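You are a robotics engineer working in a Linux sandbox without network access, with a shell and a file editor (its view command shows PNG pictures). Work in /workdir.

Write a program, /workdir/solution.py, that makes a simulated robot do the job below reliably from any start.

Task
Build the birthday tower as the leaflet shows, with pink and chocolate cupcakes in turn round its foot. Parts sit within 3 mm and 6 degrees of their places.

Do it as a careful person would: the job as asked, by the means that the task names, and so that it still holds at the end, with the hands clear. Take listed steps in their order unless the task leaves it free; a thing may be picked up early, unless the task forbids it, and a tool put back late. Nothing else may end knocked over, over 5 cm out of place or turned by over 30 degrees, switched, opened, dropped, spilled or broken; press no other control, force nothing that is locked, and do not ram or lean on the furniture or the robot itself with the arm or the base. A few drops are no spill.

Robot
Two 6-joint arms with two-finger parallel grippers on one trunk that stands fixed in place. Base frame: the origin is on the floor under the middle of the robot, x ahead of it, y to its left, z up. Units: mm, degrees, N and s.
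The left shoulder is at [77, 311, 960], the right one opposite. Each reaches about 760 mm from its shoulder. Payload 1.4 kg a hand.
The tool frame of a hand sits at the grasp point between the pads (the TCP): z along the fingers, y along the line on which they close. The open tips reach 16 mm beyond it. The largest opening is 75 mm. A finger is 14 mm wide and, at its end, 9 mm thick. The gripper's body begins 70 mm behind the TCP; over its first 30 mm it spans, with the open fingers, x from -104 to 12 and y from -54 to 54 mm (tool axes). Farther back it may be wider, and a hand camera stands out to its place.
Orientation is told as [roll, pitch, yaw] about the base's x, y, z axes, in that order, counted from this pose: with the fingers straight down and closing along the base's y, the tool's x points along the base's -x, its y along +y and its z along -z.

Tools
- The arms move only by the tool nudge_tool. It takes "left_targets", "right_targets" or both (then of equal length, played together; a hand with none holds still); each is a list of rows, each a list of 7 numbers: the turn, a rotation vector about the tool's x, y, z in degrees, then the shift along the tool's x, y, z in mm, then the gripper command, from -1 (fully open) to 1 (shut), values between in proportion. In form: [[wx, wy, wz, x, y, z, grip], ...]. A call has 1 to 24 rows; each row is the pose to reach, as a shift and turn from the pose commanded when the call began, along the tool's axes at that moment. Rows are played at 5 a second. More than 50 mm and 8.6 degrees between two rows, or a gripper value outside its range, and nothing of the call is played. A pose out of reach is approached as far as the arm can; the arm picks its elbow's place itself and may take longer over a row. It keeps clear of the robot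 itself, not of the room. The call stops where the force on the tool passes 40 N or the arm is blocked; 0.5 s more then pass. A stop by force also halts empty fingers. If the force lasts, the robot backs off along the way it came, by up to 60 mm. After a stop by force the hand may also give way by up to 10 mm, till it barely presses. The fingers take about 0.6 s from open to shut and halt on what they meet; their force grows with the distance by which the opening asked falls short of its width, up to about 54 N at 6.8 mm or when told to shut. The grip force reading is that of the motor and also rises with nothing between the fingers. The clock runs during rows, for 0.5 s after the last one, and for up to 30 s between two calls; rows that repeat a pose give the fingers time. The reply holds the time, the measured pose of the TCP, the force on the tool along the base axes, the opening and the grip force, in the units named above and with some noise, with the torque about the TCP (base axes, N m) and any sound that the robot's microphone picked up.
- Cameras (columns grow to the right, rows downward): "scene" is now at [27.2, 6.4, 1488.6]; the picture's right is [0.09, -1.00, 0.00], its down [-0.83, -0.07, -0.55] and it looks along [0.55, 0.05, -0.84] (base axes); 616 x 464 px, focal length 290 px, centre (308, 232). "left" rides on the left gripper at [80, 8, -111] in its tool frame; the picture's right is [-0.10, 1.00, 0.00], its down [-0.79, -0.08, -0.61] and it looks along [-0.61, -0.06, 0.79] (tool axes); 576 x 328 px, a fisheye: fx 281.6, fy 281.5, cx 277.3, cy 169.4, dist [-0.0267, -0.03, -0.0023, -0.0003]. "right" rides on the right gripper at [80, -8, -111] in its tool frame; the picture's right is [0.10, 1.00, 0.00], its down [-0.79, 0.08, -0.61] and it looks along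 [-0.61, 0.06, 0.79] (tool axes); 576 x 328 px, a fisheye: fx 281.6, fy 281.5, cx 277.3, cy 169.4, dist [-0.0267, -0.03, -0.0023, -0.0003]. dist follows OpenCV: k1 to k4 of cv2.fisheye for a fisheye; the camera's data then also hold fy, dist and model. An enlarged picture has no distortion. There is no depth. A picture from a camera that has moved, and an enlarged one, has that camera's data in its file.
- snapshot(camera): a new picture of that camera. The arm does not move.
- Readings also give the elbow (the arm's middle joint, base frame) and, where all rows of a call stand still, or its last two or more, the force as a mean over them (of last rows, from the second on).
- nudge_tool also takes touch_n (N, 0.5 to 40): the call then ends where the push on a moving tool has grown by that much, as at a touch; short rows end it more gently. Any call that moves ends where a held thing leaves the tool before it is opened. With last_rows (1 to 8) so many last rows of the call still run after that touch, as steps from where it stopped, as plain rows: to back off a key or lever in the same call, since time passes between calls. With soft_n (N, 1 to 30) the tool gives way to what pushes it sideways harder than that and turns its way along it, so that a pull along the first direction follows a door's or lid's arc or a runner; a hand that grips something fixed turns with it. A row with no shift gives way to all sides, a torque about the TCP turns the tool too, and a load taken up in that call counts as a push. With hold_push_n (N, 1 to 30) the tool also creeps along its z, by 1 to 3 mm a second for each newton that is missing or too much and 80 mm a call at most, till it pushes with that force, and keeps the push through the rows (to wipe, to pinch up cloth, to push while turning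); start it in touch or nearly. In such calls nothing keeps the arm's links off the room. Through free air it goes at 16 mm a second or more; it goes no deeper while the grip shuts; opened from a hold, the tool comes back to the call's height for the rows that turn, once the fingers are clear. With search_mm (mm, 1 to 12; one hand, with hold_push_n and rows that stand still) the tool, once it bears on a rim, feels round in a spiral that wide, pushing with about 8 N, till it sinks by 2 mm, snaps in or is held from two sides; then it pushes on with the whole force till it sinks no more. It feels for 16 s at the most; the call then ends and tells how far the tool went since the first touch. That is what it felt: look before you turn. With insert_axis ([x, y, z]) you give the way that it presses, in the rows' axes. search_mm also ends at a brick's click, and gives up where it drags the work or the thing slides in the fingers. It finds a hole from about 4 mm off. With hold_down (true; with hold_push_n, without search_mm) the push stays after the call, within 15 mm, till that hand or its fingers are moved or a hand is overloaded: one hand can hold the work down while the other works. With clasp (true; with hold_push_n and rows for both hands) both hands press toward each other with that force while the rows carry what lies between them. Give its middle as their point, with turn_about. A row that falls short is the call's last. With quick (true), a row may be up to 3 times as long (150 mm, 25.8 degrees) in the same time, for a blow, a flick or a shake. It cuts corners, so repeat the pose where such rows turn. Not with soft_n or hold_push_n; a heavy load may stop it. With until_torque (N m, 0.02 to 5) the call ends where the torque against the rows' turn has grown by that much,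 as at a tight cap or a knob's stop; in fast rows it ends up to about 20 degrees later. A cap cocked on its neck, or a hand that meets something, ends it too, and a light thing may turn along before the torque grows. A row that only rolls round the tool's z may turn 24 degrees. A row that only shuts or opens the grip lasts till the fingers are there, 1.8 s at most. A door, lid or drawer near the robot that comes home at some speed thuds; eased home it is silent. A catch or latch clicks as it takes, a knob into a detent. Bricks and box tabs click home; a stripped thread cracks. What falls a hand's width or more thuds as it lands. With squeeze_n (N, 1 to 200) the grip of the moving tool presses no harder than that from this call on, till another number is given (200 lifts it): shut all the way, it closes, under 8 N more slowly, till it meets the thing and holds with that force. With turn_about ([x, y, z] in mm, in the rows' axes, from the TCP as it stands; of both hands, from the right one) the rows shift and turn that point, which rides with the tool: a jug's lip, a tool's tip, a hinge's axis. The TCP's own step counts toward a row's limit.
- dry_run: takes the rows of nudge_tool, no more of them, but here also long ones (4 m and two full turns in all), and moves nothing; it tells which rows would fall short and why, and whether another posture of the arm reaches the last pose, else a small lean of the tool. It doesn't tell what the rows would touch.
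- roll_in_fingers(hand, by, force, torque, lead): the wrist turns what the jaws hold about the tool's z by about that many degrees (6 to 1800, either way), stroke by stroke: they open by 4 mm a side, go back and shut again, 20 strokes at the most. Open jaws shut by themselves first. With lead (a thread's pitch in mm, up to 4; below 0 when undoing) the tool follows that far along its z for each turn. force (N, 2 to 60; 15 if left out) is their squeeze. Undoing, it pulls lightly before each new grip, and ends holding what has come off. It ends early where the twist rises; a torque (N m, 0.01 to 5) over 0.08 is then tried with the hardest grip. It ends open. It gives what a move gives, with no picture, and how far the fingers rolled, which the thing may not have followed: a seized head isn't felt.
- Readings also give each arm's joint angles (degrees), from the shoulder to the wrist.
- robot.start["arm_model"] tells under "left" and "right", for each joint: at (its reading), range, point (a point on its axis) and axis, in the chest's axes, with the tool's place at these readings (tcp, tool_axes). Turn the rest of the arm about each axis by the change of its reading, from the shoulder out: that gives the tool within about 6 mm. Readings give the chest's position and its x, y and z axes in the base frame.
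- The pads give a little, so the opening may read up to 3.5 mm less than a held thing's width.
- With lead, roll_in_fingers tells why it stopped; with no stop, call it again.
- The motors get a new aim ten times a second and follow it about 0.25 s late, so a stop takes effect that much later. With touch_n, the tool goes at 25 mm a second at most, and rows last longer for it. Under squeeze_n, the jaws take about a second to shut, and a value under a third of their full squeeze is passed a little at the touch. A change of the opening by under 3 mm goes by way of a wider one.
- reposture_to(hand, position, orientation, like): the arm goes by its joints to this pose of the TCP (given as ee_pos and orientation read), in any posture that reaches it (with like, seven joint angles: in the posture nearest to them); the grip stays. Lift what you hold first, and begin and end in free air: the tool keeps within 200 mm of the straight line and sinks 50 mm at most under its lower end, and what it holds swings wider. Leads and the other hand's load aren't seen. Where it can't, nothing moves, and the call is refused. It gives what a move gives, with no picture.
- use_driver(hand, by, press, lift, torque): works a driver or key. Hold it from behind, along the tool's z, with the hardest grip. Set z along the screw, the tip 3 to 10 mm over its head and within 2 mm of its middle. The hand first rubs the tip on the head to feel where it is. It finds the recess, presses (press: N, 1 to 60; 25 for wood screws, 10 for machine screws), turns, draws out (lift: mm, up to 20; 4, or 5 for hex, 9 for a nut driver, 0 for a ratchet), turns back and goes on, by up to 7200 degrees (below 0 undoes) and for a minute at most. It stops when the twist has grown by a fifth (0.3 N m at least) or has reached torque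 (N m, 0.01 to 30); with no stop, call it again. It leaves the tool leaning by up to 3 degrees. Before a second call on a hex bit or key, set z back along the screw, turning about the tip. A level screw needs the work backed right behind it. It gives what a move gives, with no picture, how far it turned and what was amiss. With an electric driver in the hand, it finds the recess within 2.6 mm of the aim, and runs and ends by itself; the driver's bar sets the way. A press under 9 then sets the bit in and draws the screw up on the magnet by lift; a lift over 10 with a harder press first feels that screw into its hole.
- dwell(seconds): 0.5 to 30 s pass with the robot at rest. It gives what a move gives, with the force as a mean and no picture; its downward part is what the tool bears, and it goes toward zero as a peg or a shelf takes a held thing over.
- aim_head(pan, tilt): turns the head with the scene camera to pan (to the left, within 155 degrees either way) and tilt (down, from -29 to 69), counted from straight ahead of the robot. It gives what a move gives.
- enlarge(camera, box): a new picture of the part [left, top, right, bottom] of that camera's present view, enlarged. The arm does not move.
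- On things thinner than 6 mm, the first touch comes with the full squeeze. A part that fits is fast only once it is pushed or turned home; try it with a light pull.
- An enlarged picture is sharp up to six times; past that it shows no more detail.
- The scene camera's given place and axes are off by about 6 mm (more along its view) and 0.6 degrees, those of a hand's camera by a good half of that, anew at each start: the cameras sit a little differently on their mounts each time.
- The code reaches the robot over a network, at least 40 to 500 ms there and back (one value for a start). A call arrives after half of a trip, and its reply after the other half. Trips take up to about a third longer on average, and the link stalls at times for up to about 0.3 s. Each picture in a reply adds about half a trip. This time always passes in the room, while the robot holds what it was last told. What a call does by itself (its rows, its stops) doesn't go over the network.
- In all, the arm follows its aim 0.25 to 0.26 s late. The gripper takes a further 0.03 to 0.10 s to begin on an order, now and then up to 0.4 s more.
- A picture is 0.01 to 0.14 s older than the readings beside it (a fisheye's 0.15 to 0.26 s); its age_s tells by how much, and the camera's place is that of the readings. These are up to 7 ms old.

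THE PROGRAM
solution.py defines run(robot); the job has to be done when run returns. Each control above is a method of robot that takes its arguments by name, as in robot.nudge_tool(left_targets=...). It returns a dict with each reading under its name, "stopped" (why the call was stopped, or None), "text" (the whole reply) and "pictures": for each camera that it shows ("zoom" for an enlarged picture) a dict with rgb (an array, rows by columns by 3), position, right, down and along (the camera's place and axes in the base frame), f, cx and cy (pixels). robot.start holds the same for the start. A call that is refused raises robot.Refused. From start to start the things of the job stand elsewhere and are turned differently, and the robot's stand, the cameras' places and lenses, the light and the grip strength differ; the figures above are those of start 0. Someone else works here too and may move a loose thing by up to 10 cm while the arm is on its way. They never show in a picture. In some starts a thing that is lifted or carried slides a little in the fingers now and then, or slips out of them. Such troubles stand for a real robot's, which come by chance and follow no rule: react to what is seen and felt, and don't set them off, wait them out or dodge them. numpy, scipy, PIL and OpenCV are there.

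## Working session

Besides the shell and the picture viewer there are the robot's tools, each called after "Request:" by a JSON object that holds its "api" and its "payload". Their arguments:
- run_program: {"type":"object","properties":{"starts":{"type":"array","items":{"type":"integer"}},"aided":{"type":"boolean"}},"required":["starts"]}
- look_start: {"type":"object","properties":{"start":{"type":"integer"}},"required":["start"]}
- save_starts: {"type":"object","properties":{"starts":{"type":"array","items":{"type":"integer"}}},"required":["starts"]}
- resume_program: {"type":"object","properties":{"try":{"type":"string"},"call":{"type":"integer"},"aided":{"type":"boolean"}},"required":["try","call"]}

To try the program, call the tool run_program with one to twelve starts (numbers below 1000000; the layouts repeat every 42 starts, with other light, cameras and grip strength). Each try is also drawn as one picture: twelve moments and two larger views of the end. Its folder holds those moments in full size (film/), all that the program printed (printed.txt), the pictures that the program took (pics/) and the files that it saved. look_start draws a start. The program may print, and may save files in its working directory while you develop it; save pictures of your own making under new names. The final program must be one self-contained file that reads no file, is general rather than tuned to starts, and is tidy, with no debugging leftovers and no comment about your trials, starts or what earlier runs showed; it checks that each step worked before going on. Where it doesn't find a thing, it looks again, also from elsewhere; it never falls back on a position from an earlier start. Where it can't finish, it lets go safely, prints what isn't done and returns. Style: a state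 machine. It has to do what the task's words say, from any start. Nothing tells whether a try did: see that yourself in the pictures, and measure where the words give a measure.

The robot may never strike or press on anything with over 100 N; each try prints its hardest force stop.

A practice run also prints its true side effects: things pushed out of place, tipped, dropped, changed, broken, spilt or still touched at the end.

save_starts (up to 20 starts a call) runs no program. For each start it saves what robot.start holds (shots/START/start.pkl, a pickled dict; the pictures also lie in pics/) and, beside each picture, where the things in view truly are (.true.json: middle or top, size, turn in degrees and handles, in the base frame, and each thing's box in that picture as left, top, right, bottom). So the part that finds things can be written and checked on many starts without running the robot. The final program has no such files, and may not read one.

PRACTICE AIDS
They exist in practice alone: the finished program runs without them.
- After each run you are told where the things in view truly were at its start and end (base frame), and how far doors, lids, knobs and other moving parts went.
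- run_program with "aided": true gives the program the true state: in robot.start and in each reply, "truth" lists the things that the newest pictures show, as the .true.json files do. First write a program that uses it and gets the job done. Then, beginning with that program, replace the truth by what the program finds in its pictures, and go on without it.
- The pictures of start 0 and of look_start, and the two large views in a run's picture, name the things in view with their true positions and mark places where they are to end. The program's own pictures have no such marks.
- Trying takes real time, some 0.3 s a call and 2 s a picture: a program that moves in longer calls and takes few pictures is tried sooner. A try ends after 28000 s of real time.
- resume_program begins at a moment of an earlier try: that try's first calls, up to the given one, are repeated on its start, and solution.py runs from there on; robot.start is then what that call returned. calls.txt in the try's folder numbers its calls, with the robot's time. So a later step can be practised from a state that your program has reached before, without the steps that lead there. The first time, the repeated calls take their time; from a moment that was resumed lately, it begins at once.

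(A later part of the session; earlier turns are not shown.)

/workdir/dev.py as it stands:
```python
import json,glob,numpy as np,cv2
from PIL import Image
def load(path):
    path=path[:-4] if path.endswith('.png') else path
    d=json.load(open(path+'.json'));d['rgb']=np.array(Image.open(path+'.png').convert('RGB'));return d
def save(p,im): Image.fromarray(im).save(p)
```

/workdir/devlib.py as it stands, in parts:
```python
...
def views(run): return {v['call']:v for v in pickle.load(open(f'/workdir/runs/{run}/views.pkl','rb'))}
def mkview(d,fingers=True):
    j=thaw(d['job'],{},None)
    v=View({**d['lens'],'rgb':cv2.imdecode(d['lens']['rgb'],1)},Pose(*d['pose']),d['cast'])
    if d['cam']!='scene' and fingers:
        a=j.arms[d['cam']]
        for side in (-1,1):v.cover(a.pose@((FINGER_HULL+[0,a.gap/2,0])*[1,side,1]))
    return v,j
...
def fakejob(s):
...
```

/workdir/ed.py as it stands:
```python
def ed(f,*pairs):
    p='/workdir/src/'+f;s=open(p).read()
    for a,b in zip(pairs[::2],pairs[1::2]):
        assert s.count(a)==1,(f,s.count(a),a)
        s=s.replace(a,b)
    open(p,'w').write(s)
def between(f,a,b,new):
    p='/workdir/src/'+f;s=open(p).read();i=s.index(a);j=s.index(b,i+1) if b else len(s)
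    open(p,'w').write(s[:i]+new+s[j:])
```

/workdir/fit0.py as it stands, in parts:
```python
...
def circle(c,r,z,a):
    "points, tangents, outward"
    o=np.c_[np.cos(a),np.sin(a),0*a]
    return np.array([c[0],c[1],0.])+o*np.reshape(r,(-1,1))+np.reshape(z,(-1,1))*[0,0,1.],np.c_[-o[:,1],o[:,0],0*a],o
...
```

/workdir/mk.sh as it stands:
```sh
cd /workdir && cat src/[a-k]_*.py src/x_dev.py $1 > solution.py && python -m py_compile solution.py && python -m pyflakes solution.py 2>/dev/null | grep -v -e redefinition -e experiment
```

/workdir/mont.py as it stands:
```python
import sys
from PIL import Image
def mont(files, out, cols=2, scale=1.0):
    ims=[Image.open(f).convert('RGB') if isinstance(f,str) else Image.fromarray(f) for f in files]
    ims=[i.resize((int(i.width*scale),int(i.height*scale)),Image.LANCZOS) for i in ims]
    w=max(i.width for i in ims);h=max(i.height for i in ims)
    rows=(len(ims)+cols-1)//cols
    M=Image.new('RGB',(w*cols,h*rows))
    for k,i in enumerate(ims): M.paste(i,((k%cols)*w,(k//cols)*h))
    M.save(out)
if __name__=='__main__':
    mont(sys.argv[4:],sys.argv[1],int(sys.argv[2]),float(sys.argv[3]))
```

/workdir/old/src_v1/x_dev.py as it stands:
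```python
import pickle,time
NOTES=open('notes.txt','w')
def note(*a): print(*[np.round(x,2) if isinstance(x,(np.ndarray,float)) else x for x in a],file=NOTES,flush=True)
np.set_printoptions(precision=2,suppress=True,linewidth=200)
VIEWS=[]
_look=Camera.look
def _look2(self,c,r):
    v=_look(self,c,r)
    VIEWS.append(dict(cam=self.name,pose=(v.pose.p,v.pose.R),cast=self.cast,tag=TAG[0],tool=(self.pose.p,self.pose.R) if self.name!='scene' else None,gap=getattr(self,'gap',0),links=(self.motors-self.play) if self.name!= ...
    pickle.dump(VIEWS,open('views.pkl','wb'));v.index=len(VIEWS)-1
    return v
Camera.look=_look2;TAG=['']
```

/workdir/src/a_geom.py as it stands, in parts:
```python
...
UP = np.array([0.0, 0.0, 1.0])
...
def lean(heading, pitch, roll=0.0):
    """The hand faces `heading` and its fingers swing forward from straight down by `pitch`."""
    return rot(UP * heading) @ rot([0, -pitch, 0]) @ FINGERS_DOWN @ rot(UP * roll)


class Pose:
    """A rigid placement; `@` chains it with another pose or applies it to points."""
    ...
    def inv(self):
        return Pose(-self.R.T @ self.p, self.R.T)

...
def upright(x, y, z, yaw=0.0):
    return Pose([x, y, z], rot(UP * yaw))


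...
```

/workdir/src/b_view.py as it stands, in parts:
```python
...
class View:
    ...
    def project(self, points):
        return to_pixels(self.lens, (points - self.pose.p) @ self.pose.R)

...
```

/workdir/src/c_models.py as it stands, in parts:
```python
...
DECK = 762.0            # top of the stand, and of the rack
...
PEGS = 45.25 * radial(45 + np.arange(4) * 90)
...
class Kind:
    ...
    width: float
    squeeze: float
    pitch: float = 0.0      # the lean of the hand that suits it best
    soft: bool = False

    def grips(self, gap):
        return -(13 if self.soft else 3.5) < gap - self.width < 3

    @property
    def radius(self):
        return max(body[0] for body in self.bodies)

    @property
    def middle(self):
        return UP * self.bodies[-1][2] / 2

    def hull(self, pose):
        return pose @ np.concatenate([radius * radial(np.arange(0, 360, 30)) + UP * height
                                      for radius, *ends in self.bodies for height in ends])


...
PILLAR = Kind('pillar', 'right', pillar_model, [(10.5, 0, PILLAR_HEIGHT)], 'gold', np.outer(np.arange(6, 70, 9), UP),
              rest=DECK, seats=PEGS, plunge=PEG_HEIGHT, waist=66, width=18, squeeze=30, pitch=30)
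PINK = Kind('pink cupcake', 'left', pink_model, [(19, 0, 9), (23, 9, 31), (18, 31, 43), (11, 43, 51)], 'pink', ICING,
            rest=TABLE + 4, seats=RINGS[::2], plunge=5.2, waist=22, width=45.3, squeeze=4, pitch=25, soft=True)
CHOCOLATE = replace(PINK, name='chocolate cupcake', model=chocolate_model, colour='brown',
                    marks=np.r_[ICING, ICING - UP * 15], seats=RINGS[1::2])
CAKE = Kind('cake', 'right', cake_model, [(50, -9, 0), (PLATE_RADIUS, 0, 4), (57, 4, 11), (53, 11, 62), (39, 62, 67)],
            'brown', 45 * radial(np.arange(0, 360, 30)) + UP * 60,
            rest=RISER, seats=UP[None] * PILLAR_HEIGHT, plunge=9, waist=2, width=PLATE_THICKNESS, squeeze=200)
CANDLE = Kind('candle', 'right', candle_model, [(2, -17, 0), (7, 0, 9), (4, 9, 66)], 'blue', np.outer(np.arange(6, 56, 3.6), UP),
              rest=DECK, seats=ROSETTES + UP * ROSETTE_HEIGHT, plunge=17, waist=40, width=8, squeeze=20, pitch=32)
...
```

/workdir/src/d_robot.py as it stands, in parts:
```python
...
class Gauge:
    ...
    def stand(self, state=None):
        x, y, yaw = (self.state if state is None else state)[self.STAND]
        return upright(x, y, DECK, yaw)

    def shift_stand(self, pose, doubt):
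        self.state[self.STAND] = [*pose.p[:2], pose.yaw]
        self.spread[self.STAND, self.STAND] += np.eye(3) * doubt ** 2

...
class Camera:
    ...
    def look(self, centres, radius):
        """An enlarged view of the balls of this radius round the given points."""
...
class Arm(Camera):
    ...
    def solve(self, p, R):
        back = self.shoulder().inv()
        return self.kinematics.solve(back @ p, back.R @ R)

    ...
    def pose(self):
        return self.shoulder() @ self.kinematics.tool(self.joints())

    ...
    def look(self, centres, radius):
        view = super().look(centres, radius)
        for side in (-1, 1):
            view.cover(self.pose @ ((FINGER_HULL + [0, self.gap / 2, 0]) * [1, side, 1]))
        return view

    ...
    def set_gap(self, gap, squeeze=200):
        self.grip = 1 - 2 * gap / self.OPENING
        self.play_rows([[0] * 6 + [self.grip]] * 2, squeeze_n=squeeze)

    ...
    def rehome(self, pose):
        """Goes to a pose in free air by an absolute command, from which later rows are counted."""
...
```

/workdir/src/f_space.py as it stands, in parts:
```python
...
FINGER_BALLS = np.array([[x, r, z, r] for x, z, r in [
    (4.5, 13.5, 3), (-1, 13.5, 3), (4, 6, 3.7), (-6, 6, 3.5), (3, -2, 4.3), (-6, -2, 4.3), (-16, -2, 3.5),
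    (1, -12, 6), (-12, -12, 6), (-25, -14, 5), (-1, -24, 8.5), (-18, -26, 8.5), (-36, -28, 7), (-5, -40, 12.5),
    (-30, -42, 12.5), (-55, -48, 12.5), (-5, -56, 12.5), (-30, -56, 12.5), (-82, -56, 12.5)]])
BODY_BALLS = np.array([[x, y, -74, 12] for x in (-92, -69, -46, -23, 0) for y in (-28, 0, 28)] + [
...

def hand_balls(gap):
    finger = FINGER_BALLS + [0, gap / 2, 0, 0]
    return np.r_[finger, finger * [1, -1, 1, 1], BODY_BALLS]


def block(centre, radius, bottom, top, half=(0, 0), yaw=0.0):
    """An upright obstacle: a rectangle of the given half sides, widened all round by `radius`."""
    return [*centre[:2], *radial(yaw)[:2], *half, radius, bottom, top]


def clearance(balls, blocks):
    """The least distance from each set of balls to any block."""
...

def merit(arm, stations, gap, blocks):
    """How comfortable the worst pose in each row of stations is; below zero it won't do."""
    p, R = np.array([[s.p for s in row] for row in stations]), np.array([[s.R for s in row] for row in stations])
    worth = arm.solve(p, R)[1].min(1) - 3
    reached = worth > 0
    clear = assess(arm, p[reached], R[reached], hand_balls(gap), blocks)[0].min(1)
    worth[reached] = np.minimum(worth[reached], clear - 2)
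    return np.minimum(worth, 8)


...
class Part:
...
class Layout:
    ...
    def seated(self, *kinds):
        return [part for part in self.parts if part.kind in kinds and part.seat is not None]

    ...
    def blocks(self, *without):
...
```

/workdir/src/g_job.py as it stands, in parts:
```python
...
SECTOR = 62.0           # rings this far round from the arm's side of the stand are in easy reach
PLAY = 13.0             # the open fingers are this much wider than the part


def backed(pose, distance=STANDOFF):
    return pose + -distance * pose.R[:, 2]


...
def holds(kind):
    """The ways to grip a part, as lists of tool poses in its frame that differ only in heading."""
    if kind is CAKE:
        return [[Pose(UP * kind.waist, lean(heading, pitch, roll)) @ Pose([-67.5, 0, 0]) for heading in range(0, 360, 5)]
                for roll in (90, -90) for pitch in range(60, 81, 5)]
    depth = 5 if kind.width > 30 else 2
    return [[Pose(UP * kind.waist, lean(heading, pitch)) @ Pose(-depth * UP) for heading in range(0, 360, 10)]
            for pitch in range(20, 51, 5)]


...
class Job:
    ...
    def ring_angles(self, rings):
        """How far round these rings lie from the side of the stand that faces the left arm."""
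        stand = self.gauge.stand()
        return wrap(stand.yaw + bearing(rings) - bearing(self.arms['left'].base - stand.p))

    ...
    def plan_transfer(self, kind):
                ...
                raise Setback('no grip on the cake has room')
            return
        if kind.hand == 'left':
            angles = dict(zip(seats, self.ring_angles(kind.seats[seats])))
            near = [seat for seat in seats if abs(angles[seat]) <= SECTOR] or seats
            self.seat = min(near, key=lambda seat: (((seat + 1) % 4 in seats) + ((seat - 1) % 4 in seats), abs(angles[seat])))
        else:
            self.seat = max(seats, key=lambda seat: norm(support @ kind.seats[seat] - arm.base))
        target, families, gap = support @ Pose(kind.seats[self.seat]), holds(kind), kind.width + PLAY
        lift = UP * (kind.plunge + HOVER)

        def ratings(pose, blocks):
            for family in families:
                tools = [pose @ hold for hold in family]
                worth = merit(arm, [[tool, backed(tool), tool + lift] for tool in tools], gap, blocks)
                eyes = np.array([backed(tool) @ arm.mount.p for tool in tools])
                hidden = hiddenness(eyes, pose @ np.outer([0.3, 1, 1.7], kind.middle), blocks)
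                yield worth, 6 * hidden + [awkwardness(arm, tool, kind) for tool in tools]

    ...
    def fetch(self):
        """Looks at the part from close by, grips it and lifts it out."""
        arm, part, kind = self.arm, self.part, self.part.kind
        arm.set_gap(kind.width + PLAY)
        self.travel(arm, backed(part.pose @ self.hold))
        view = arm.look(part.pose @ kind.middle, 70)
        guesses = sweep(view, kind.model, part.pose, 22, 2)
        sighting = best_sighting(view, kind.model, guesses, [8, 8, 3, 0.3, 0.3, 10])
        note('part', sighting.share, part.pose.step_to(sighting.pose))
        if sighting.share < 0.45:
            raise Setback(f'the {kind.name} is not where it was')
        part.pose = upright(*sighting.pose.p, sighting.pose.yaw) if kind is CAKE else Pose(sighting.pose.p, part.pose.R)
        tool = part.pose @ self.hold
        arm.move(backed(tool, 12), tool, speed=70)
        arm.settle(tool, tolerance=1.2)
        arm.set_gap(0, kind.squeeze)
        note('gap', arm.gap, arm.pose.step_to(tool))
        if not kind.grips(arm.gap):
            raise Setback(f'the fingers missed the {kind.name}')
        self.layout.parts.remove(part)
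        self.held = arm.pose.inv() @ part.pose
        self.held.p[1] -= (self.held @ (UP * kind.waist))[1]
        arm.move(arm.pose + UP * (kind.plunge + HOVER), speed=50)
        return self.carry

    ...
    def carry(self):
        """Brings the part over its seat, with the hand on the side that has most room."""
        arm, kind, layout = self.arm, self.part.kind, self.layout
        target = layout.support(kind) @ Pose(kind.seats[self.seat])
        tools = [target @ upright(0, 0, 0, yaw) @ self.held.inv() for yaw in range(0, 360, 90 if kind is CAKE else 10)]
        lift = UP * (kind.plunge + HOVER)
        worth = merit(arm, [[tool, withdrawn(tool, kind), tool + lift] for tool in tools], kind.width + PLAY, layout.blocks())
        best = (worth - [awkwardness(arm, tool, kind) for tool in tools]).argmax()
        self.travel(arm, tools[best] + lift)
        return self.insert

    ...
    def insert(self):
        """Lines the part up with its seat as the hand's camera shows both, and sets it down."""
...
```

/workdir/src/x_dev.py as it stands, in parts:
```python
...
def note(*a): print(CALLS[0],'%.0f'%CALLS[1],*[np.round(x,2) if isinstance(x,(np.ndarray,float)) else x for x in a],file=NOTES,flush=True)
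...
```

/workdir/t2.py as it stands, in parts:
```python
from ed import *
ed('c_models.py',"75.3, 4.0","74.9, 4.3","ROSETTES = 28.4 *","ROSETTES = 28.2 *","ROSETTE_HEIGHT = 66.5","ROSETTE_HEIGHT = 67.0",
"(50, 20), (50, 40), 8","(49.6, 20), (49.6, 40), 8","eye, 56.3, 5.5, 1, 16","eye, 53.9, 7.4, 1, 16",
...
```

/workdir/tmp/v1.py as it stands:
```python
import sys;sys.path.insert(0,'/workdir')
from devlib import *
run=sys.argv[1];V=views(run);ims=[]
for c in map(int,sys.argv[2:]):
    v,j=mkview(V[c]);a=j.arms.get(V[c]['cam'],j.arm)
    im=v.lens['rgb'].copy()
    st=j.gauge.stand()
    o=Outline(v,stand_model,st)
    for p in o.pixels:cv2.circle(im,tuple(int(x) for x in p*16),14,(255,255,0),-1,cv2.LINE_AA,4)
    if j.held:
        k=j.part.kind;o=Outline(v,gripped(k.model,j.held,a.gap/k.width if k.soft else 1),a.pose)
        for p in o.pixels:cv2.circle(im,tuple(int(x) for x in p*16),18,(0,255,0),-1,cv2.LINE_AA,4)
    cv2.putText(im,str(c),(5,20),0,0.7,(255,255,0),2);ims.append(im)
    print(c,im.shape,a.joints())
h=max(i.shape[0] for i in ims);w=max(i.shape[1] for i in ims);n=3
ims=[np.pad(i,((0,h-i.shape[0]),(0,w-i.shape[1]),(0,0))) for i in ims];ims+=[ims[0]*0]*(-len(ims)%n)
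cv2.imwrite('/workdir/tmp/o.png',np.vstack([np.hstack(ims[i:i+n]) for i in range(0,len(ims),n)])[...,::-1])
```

View /workdir/tmp/o.png

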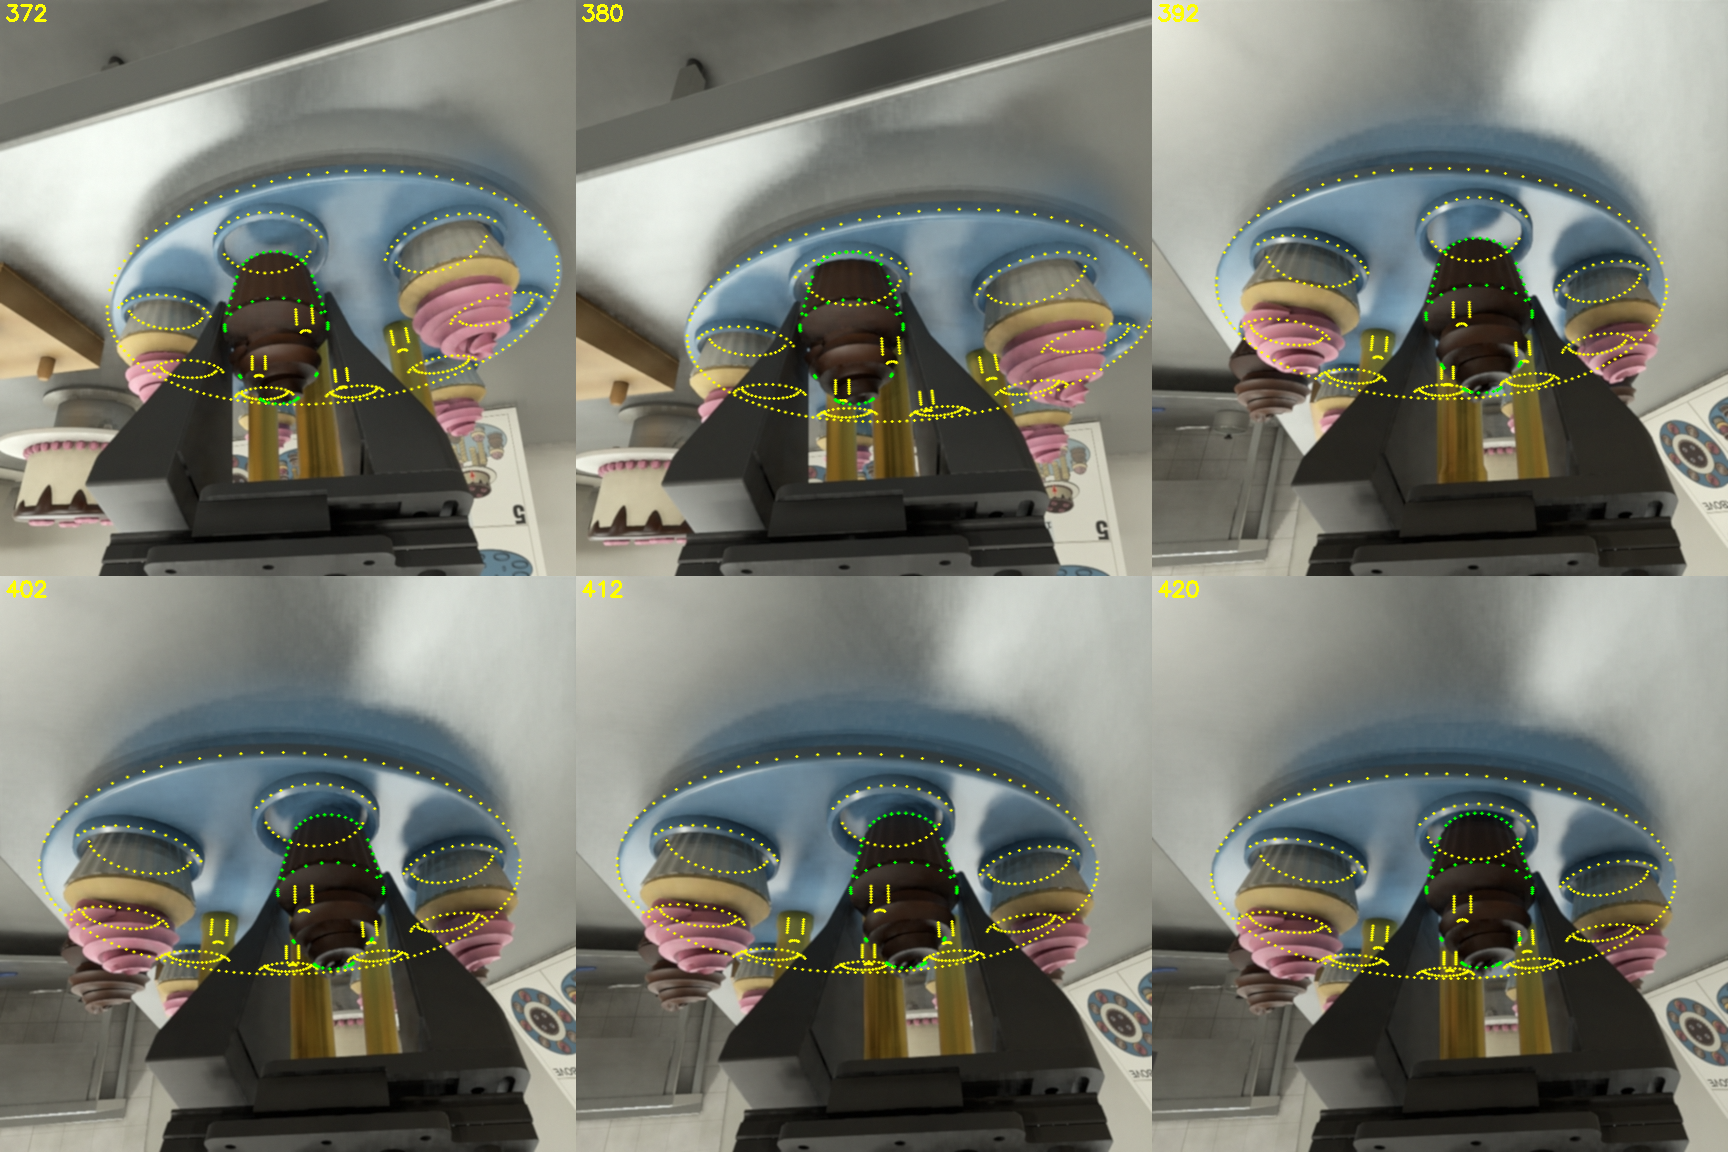

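```bash
cd /workdir; export OMP_NUM_THREADS=1; cat > tmp/t.py <<'E'
import sys;sys.path.insert(0,'/workdir')
from devlib import *
for run,cs in (('029_start4',(372,380,392,402,412,420,431)),('029_start0',(280,283,290,296,301))):
  V=views(run)
  for c in cs:
    v,j=mkview(V[c]);a=j.arm;L=j.layout;t=a.pose
    B=[block(L.pose(p).p,10.5,762,857) for p in L.seated(PILLAR)]
    out=[]
    for gap in (a.gap,58):
        balls=hand_balls(gap);cen=np.c_[t@balls[:,:3],balls[:,3]]
        cl=clearance(cen[:,None],B);out+=[cl.min(),balls[cl.argmin()]]
    print(c,*out,'pitch',np.degrees(np.arccos(-t.R[2,2])),[ (t.inv()@(L.pose(p).p+UP*95)).round() for p in L.seated(PILLAR)][:4])
E
python tmp/t.py;python tmp/v1.py 029_start0 274 280 283 290 296 301
```

```text
372 14.332822412504722 [-55.    31.55 -48.    12.5 ] 20.49517747279443 [-55.   41.5 -48.   12.5] pitch 24.65254471346335 [array([-100.,   65.,  -10.]), array([-150.,   33.,   13.]), array([-70.,  10., -23.]), array([-120.,  -22.,   -0.])]
380 6.361683056166399 [-82.    31.55 -56.    12.5 ] 12.193006405709216 [-82.   41.5 -56.   12.5] pitch 25.056545097353176 [array([-108.,   69.,  -26.]), array([-158.,   37.,   -2.]), array([-79.,  13., -39.]), array([-129.,  -19.,  -15.])]
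392 13.211533537545147 [-55.   -31.85 -48.    12.5 ] 18.290099430226803 [-55.  -41.5 -48.   12.5] pitch 26.090642892193884 [array([-64., -14., -21.]), array([-114.,   18.,    3.]), array([-93., -69.,  -7.]), array([-143.,  -38.,   17.])]
402 2.0299600061083254 [-55.   -31.85 -48.    12.5 ] 8.21078856217741 [-55.  -41.5 -48.   12.5] pitch 28.84465742971522 [array([-64., -17., -32.]), array([-113.,   15.,   -5.]), array([-93., -73., -17.]), array([-141.,  -41.,   10.])]
412 2.7516978467622977 [-55.   -31.85 -48.    12.5 ] 8.821905958902505 [-55.  -41.5 -48.   12.5] pitch 29.119008732377903 [array([-65., -17., -31.]), array([-113.,   15.,   -4.]), array([-93., -73., -16.]), array([-142.,  -40.,   11.])]
420 6.622572697131993 [-55.   -31.85 -48.    12.5 ] 12.52028527155468 [-55.  -41.5 -48.   12.5] pitch 28.414904097675777 [array([-72., -16., -30.]), array([-121.,   16.,   -4.]), array([-100.,  -72.,  -14.]), array([-149.,  -39.,   12.])]
431 3.249861590113616 [-55.   -31.85 -48.    12.5 ] 8.34760481908744 [-55.  -41.5 -48.   12.5] pitch 28.55836239143531 [array([-68., -21., -30.]), array([-117.,   12.,   -4.]), array([-97., -76., -14.]), array([-145.,  -43.,   12.])]
280 24.185525798736293 [-55.   -32.25 -48.    12.5 ] 18.087615819515133 [-55.  -41.5 -48.   12.5] pitch 39.555303702530615 [array([ -96., -108.,   13.]), array([-58., -68., -19.]), array([-128.,  -59.,   38.]), array([-90., -18.,   7.])]
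283 19.75294052106812 [-55.   -32.25 -48.    12.5 ] 12.664124808033613 [-55.  -41.5 -48.   12.5] pitch 43.84079697637498 [array([-107., -108.,    5.]), array([-71., -67., -29.]), array([-136.,  -58.,   33.]), array([-101.,  -18.,   -1.])]
290 16.41922293194405 [-55.   -32.25 -48.    12.5 ] 8.67147291259731 [-55.  -41.5 -48.   12.5] pitch 37.84432412482897 [array([-106., -108.,   -3.]), array([-67., -67., -33.]), array([-138.,  -59.,   22.]), array([-100.,  -18.,   -9.])]
296 27.805720146390428 [-55.  -31.  -48.   12.5] 20.838171567893546 [-55.  -41.5 -48.   12.5] pitch 52.22646888077121 [array([-101., -109.,   22.]), array([-72., -68., -17.]), array([-127.,  -59.,   54.]), array([-97., -19.,  15.])]
301 36.295384039215676 [-55.   -31.05 -48.    12.5 ] 28.516144873176998 [ -1.  -32.   13.5   3. ] pitch 58.05725502717326 [array([ -98., -112.,   35.]), array([-72., -71.,  -7.]), array([-120.,  -62.,   69.]), array([-95., -21.,  27.])]
274 (576, 576, 3) [  1.24  57.31  66.55  18.81 102.98  16.33]
280 (576, 576, 3) [ 24.35  29.71 116.97  -3.46  75.1  -16.9 ]
283 (576, 576, 3) [ 24.08  32.33 121.75 -15.04  73.74 -16.16]
290 (576, 576, 3) [ 24.94  32.67 115.9   -3.77  76.05 -16.65]
296 (576, 576, 3) [ 22.73  32.13 129.06 -30.3   70.52 -14.13]
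301 (576, 576, 3) [ 21.22  33.47 133.52 -41.7   67.65 -12.33]
```

View /workdir/tmp/o.png

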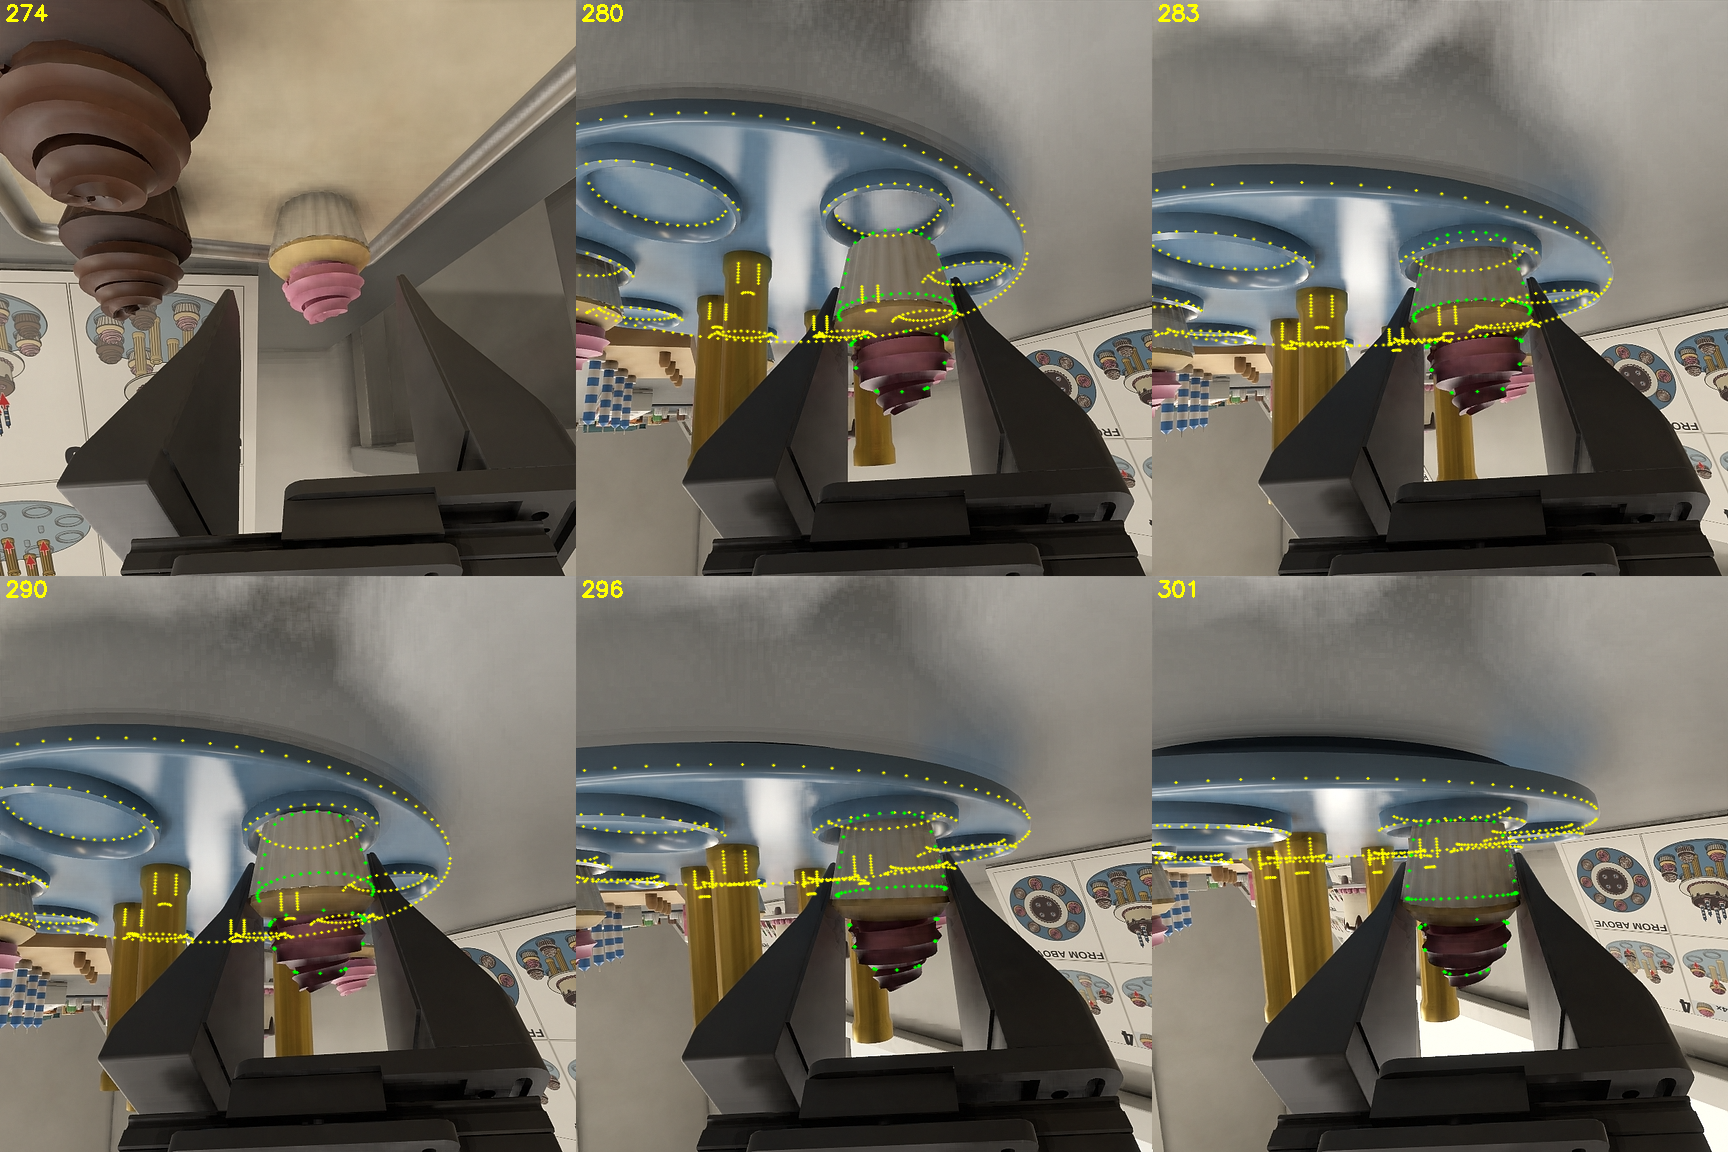

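```bash
cd /workdir; export OMP_NUM_THREADS=1; cat > src/x_t.py <<'E'
def experiment(job):
    job.robot.aim_head(pan=0, tilt=55)
    job.scene = Camera(job.robot, job.gauge, 'scene', job.robot.snapshot(camera='scene')['pictures']['scene'])
    a=job.arms['left'];job.arm=a
    a.set_gap(38)
    for pose in (Pose([400,60,1120],lean(0,70,-70)),Pose([400,60,1120],lean(-10,70,90)),Pose([400,60,1120],lean(-60,70,90)),Pose([400,100,1120],lean(-60,70,0))):
        note(a.solve(pose.p,pose.R))
        try:a.rehome(pose)
        except Exception as e:note(e);continue
        job.scene.look(a.pose@[-40,0,-40],90)
E
sh mk.sh src/x_t.py
```

```text
(no output)
```

Request:
{"api": "run_program", "payload": {"starts": [2]}}

```text
start 2: the program ran to its end; ended at 9 s after 11 calls; force stops 0; side effects: none; picture: runs/030_start2/film.png
truly, at the start (base frame, mm): blue tower stand middle [477.0, 53.0, 759.0], turned -81.0 degrees; pink cupcake middle [386.0, 426.0, 769.0], turned -89.0 degrees; chocolate cupcake middle [359.0, 305.0, 769.0], turned -14.0 degrees; pink cupcake middle [453.0, 322.0, 769.0], turned 91.0 degrees; chocolate cupcake middle [457.0, 400.0, 769.0], turned 138.0 degrees; pink cupcake middle [532.0, 397.0, 769.0], turned -175.0 degrees; chocolate cupcake middle [526.0, 294.0, 769.0], turned -136.0 degrees; pink cupcake middle [608.0, 393.0, 769.0], turned -81.0 degrees; chocolate cupcake middle [605.0, 315.0, 769.0], turned -34.0 degrees; gold pillar middle [404.0, -154.0, 809.0], turned -85.0 degrees; striped candle middle [354.0, -158.0, 786.0], turned -85.0 degrees; gold pillar middle [408.0, -202.0, 809.0], turned -85.0 degrees; striped candle middle [358.0, -206.0, 786.0], turned -85.0 degrees; gold pillar middle [412.0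, -250.0, 809.0], turned -85.0 degrees; striped candle middle [362.0, -254.0, 786.0], turned -85.0 degrees; gold pillar middle [416.0, -298.0, 809.0], turned -85.0 degrees
truly, at the end (base frame, mm): blue tower stand middle [477.0, 53.0, 759.0], turned -81.0 degrees; pink cupcake middle [386.0, 426.0, 769.0], turned -89.0 degrees; chocolate cupcake middle [359.0, 305.0, 769.0], turned -14.0 degrees; pink cupcake middle [453.0, 322.0, 769.0], turned 91.0 degrees; chocolate cupcake middle [457.0, 400.0, 769.0], turned 138.0 degrees; pink cupcake middle [532.0, 397.0, 769.0], turned -175.0 degrees; chocolate cupcake middle [526.0, 294.0, 769.0], turned -136.0 degrees; pink cupcake middle [608.0, 393.0, 769.0], turned -81.0 degrees; chocolate cupcake middle [605.0, 315.0, 769.0], turned -34.0 degrees; gold pillar middle [404.0, -154.0, 809.0], turned -85.0 degrees; striped candle middle [354.0, -158.0, 786.0], turned -85.0 degrees; gold pillar middle [408.0, -202.0, 809.0], turned -85.0 degrees; striped candle middle [358.0, -206.0, 786.0], turned -85.0 degrees; gold pillar middle [412.0, -250.0, 809.0], turned -85.0 degrees; striped candle middle [362.0, -254.0, 786.0], turned -85.0 degrees; gold pillar middle [416.0, -298.0, 809.0], turned -85.0 degrees
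```

```bash
cd /workdir; export OMP_NUM_THREADS=1; cat > tmp/t.py <<'E'
import sys;sys.path.insert(0,'/workdir')
from devlib import *
V=views('030_start2');ims=[]
for c in V:
    v,j=mkview(V[c]);a=j.arm;t=a.pose
    im=cv2.resize((255*(v.lens['rgb']/255.)**0.6).astype('u1'),None,fx=1.5,fy=1.5,interpolation=cv2.INTER_CUBIC)
    e=t.inv()@v.pose.p;print(c,e);s=np.sign(e[1])
    for x in range(-100,21,20):
        for z in range(-80,21,20):
            p=v.project(t@np.array([x,-s*19.,z]))*1.5;cv2.circle(im,tuple(int(q*16) for q in p),40 if x or z else 70,(255,255,0),-1,cv2.LINE_AA,4)
    ims.append(im)
mont(ims,'/workdir/tmp/o.png',2)
E
python tmp/t.py
```

```text
5 [ -20.5  -225.52 -478.45]
7 [-123.42  227.   -462.56]
9 [-352.86  298.25 -257.81]
11 [-321.26 -363.26 -222.13]
```

View /workdir/tmp/o.png

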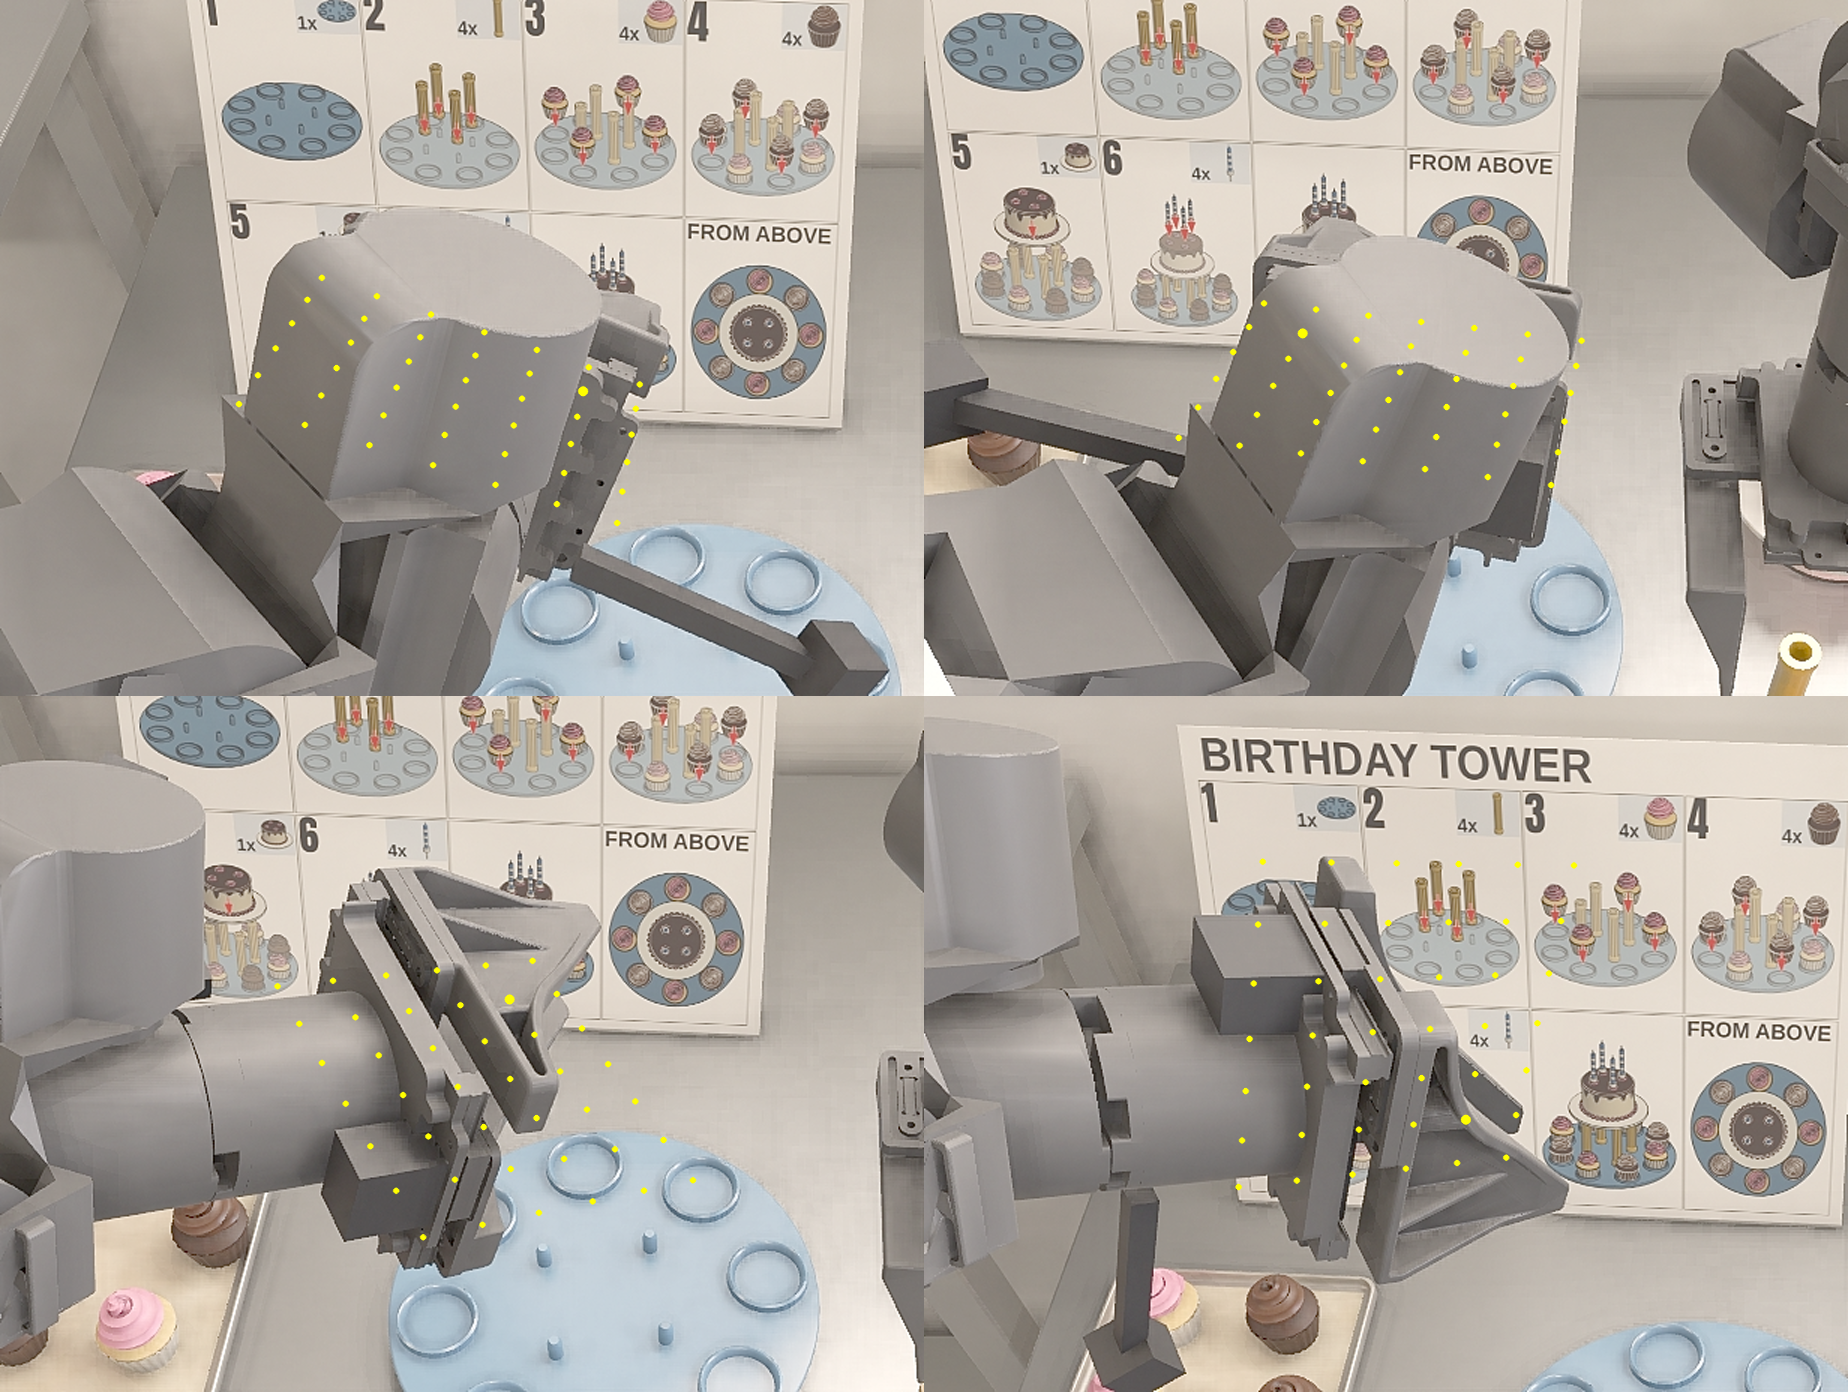

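```bash
cd /workdir; export OMP_NUM_THREADS=1; python - <<'E'
from ed import *
ed('f_space.py',"(-30, -42, 12.5), (-55, -48, 12.5), (-5, -56, 12.5), (-30, -56, 12.5), (-82, -56, 12.5)]])",
"(-30, -42, 12.5), (-55, -48, 12.5), (-5, -56, 12.5), (-30, -56, 12.5), (-78, -50, 12.5), (-26, -14, 3),\n    (-36, -24, 3), (-46, -34, 4), (-57, -38, 4), (-68, -39, 4), (-79, -40, 4)]])",
'''def hand_balls(gap):
    finger = FINGER_BALLS + [0, gap / 2, 0, 0]
''','''def hand_balls(gaps):
    """The hand with its fingers at one opening or at several."""
    finger = np.concatenate([FINGER_BALLS + [0, gap / 2, 0, 0] for gap in np.atleast_1d(gaps)])
''',"def merit(arm, stations, gap, blocks):","def merit(arm, stations, gaps, blocks):","hand_balls(gap), blocks)[0].min(1)","hand_balls(gaps), blocks)[0].min(1)")
ed('c_models.py','''    @property
    def radius(self):''','''    @property
    def gaps(self):
        """The opening of the fingers when they hold it, and when they are clear of it."""
        return self.width - 7 * self.soft, self.width + 13

    @property
    def radius(self):''')
ed('g_job.py',"PLAY = 13.0             # the open fingers are this much wider than the part\n","",
"target, families, gap = support @ Pose(kind.seats[self.seat]), holds(kind), kind.width + PLAY","target, families = support @ Pose(kind.seats[self.seat]), holds(kind)",
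"for tool in tools], gap, blocks)","for tool in tools], kind.gaps, blocks)",
"arm.set_gap(kind.width + PLAY)\n        self.travel","arm.set_gap(kind.gaps[1])\n        self.travel",
"arm.set_gap(kind.width + PLAY)\n        seat","arm.set_gap(kind.gaps[1])\n        seat",
"kind.width + PLAY, layout.blocks())","kind.gaps, layout.blocks())",
"90 if kind is CAKE else 10)]","90 if kind is CAKE else 2)]",
"Pose(-depth * UP) for heading in range(0, 360, 10)]","Pose(-depth * UP) for heading in range(0, 360, 9)]")
E
cat > tmp/t.py <<'E'
import sys;sys.path.insert(0,'/workdir')
from devlib import *
j,v=fakejob(2);L=j.layout;a=j.arms['left'];j.arm=a
L.parts=[p for p in L.parts if p.kind in (CAKE,CANDLE)]+[Part(PILLAR,Pose(s),i) for i,s in enumerate(PEGS)]+[Part(PINK,Pose(s),i) for i,s in enumerate(PINK.seats)]
for c in ([440,0],[500,0],[540,-20]):
  for ang in range(-60,61,15):
    j.gauge.shift_stand(upright(*c,DECK,0),1);an=j.ring_angles(CHOCOLATE.seats[:1])[0];j.gauge.shift_stand(upright(*c,DECK,ang-an),1)
    T=j.gauge.stand()@Pose(CHOCOLATE.seats[0]);out=[];t0=time.time()
    for fam in holds(CHOCOLATE):
        tools=[T@h for h in fam];w=merit(a,[[t,backed(t),t+UP*17] for t in tools],CHOCOLATE.gaps,L.blocks());out.append(w.max())
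    print(c,ang,np.array(out).round(1),round(time.time()-t0,2))
E
python tmp/t.py
```

```text
[440, 0] -60 [7.  6.7 7.4 7.5 7.6 7.8 8. ] 0.31
[440, 0] -45 [7.  6.7 7.4 7.5 7.6 7.8 8. ] 0.35
[440, 0] -30 [7.  6.7 7.4 7.5 7.6 7.8 8. ] 0.32
[440, 0] -15 [7.  6.7 7.4 7.5 7.6 7.8 8. ] 0.43
[440, 0] 0 [7.  6.7 7.4 7.5 7.6 7.8 8. ] 0.3
[440, 0] 15 [7.  6.7 7.4 7.5 7.6 7.8 8. ] 0.29
[440, 0] 30 [7.  6.7 7.4 7.5 7.6 7.8 8. ] 0.3
[440, 0] 45 [7.  6.7 7.4 7.5 7.6 7.8 8. ] 0.29
[440, 0] 60 [7.  6.7 7.4 7.5 7.6 7.8 8. ] 0.31
[500, 0] -60 [7.  6.7 7.4 7.5 7.6 7.8 8. ] 0.28
[500, 0] -45 [7.  6.7 7.4 7.5 7.6 7.8 8. ] 0.3
[500, 0] -30 [7.  6.7 7.4 7.5 7.6 7.8 8. ] 0.31
[500, 0] -15 [7.  6.7 7.4 7.5 7.6 7.8 8. ] 0.27
[500, 0] 0 [7.  6.7 7.4 7.5 7.6 7.8 8. ] 0.3
[500, 0] 15 [7.  6.7 7.4 7.5 7.6 7.8 8. ] 0.28
[500, 0] 30 [7.  6.7 7.4 7.5 7.6 7.8 8. ] 0.34
[500, 0] 45 [7.  6.7 7.4 7.5 7.6 7.8 8. ] 0.34
[500, 0] 60 [7.  6.7 7.4 7.5 7.6 7.8 8. ] 0.33
[540, -20] -60 [-0.7  6.7  7.4  7.5  7.6  7.8  8. ] 0.28
[540, -20] -45 [7.  6.7 7.4 7.5 7.6 7.8 8. ] 0.31
[540, -20] -30 [7.  6.7 7.4 7.5 7.6 7.8 8. ] 0.3
[540, -20] -15 [7.  6.7 7.4 7.5 7.6 7.8 8. ] 0.3
[540, -20] 0 [7.  6.7 7.4 7.5 7.6 7.8 8. ] 0.25
[540, -20] 15 [7.  6.7 7.4 7.5 7.6 7.8 8. ] 0.3
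[540, -20] 30 [7.  6.7 7.4 7.5 7.6 7.8 8. ] 0.3
[540, -20] 45 [7.  6.7 7.4 7.5 7.6 7.8 8. ] 0.27
[540, -20] 60 [-0.7  6.7  7.4  7.5  7.6  7.8  8. ] 0.22
```

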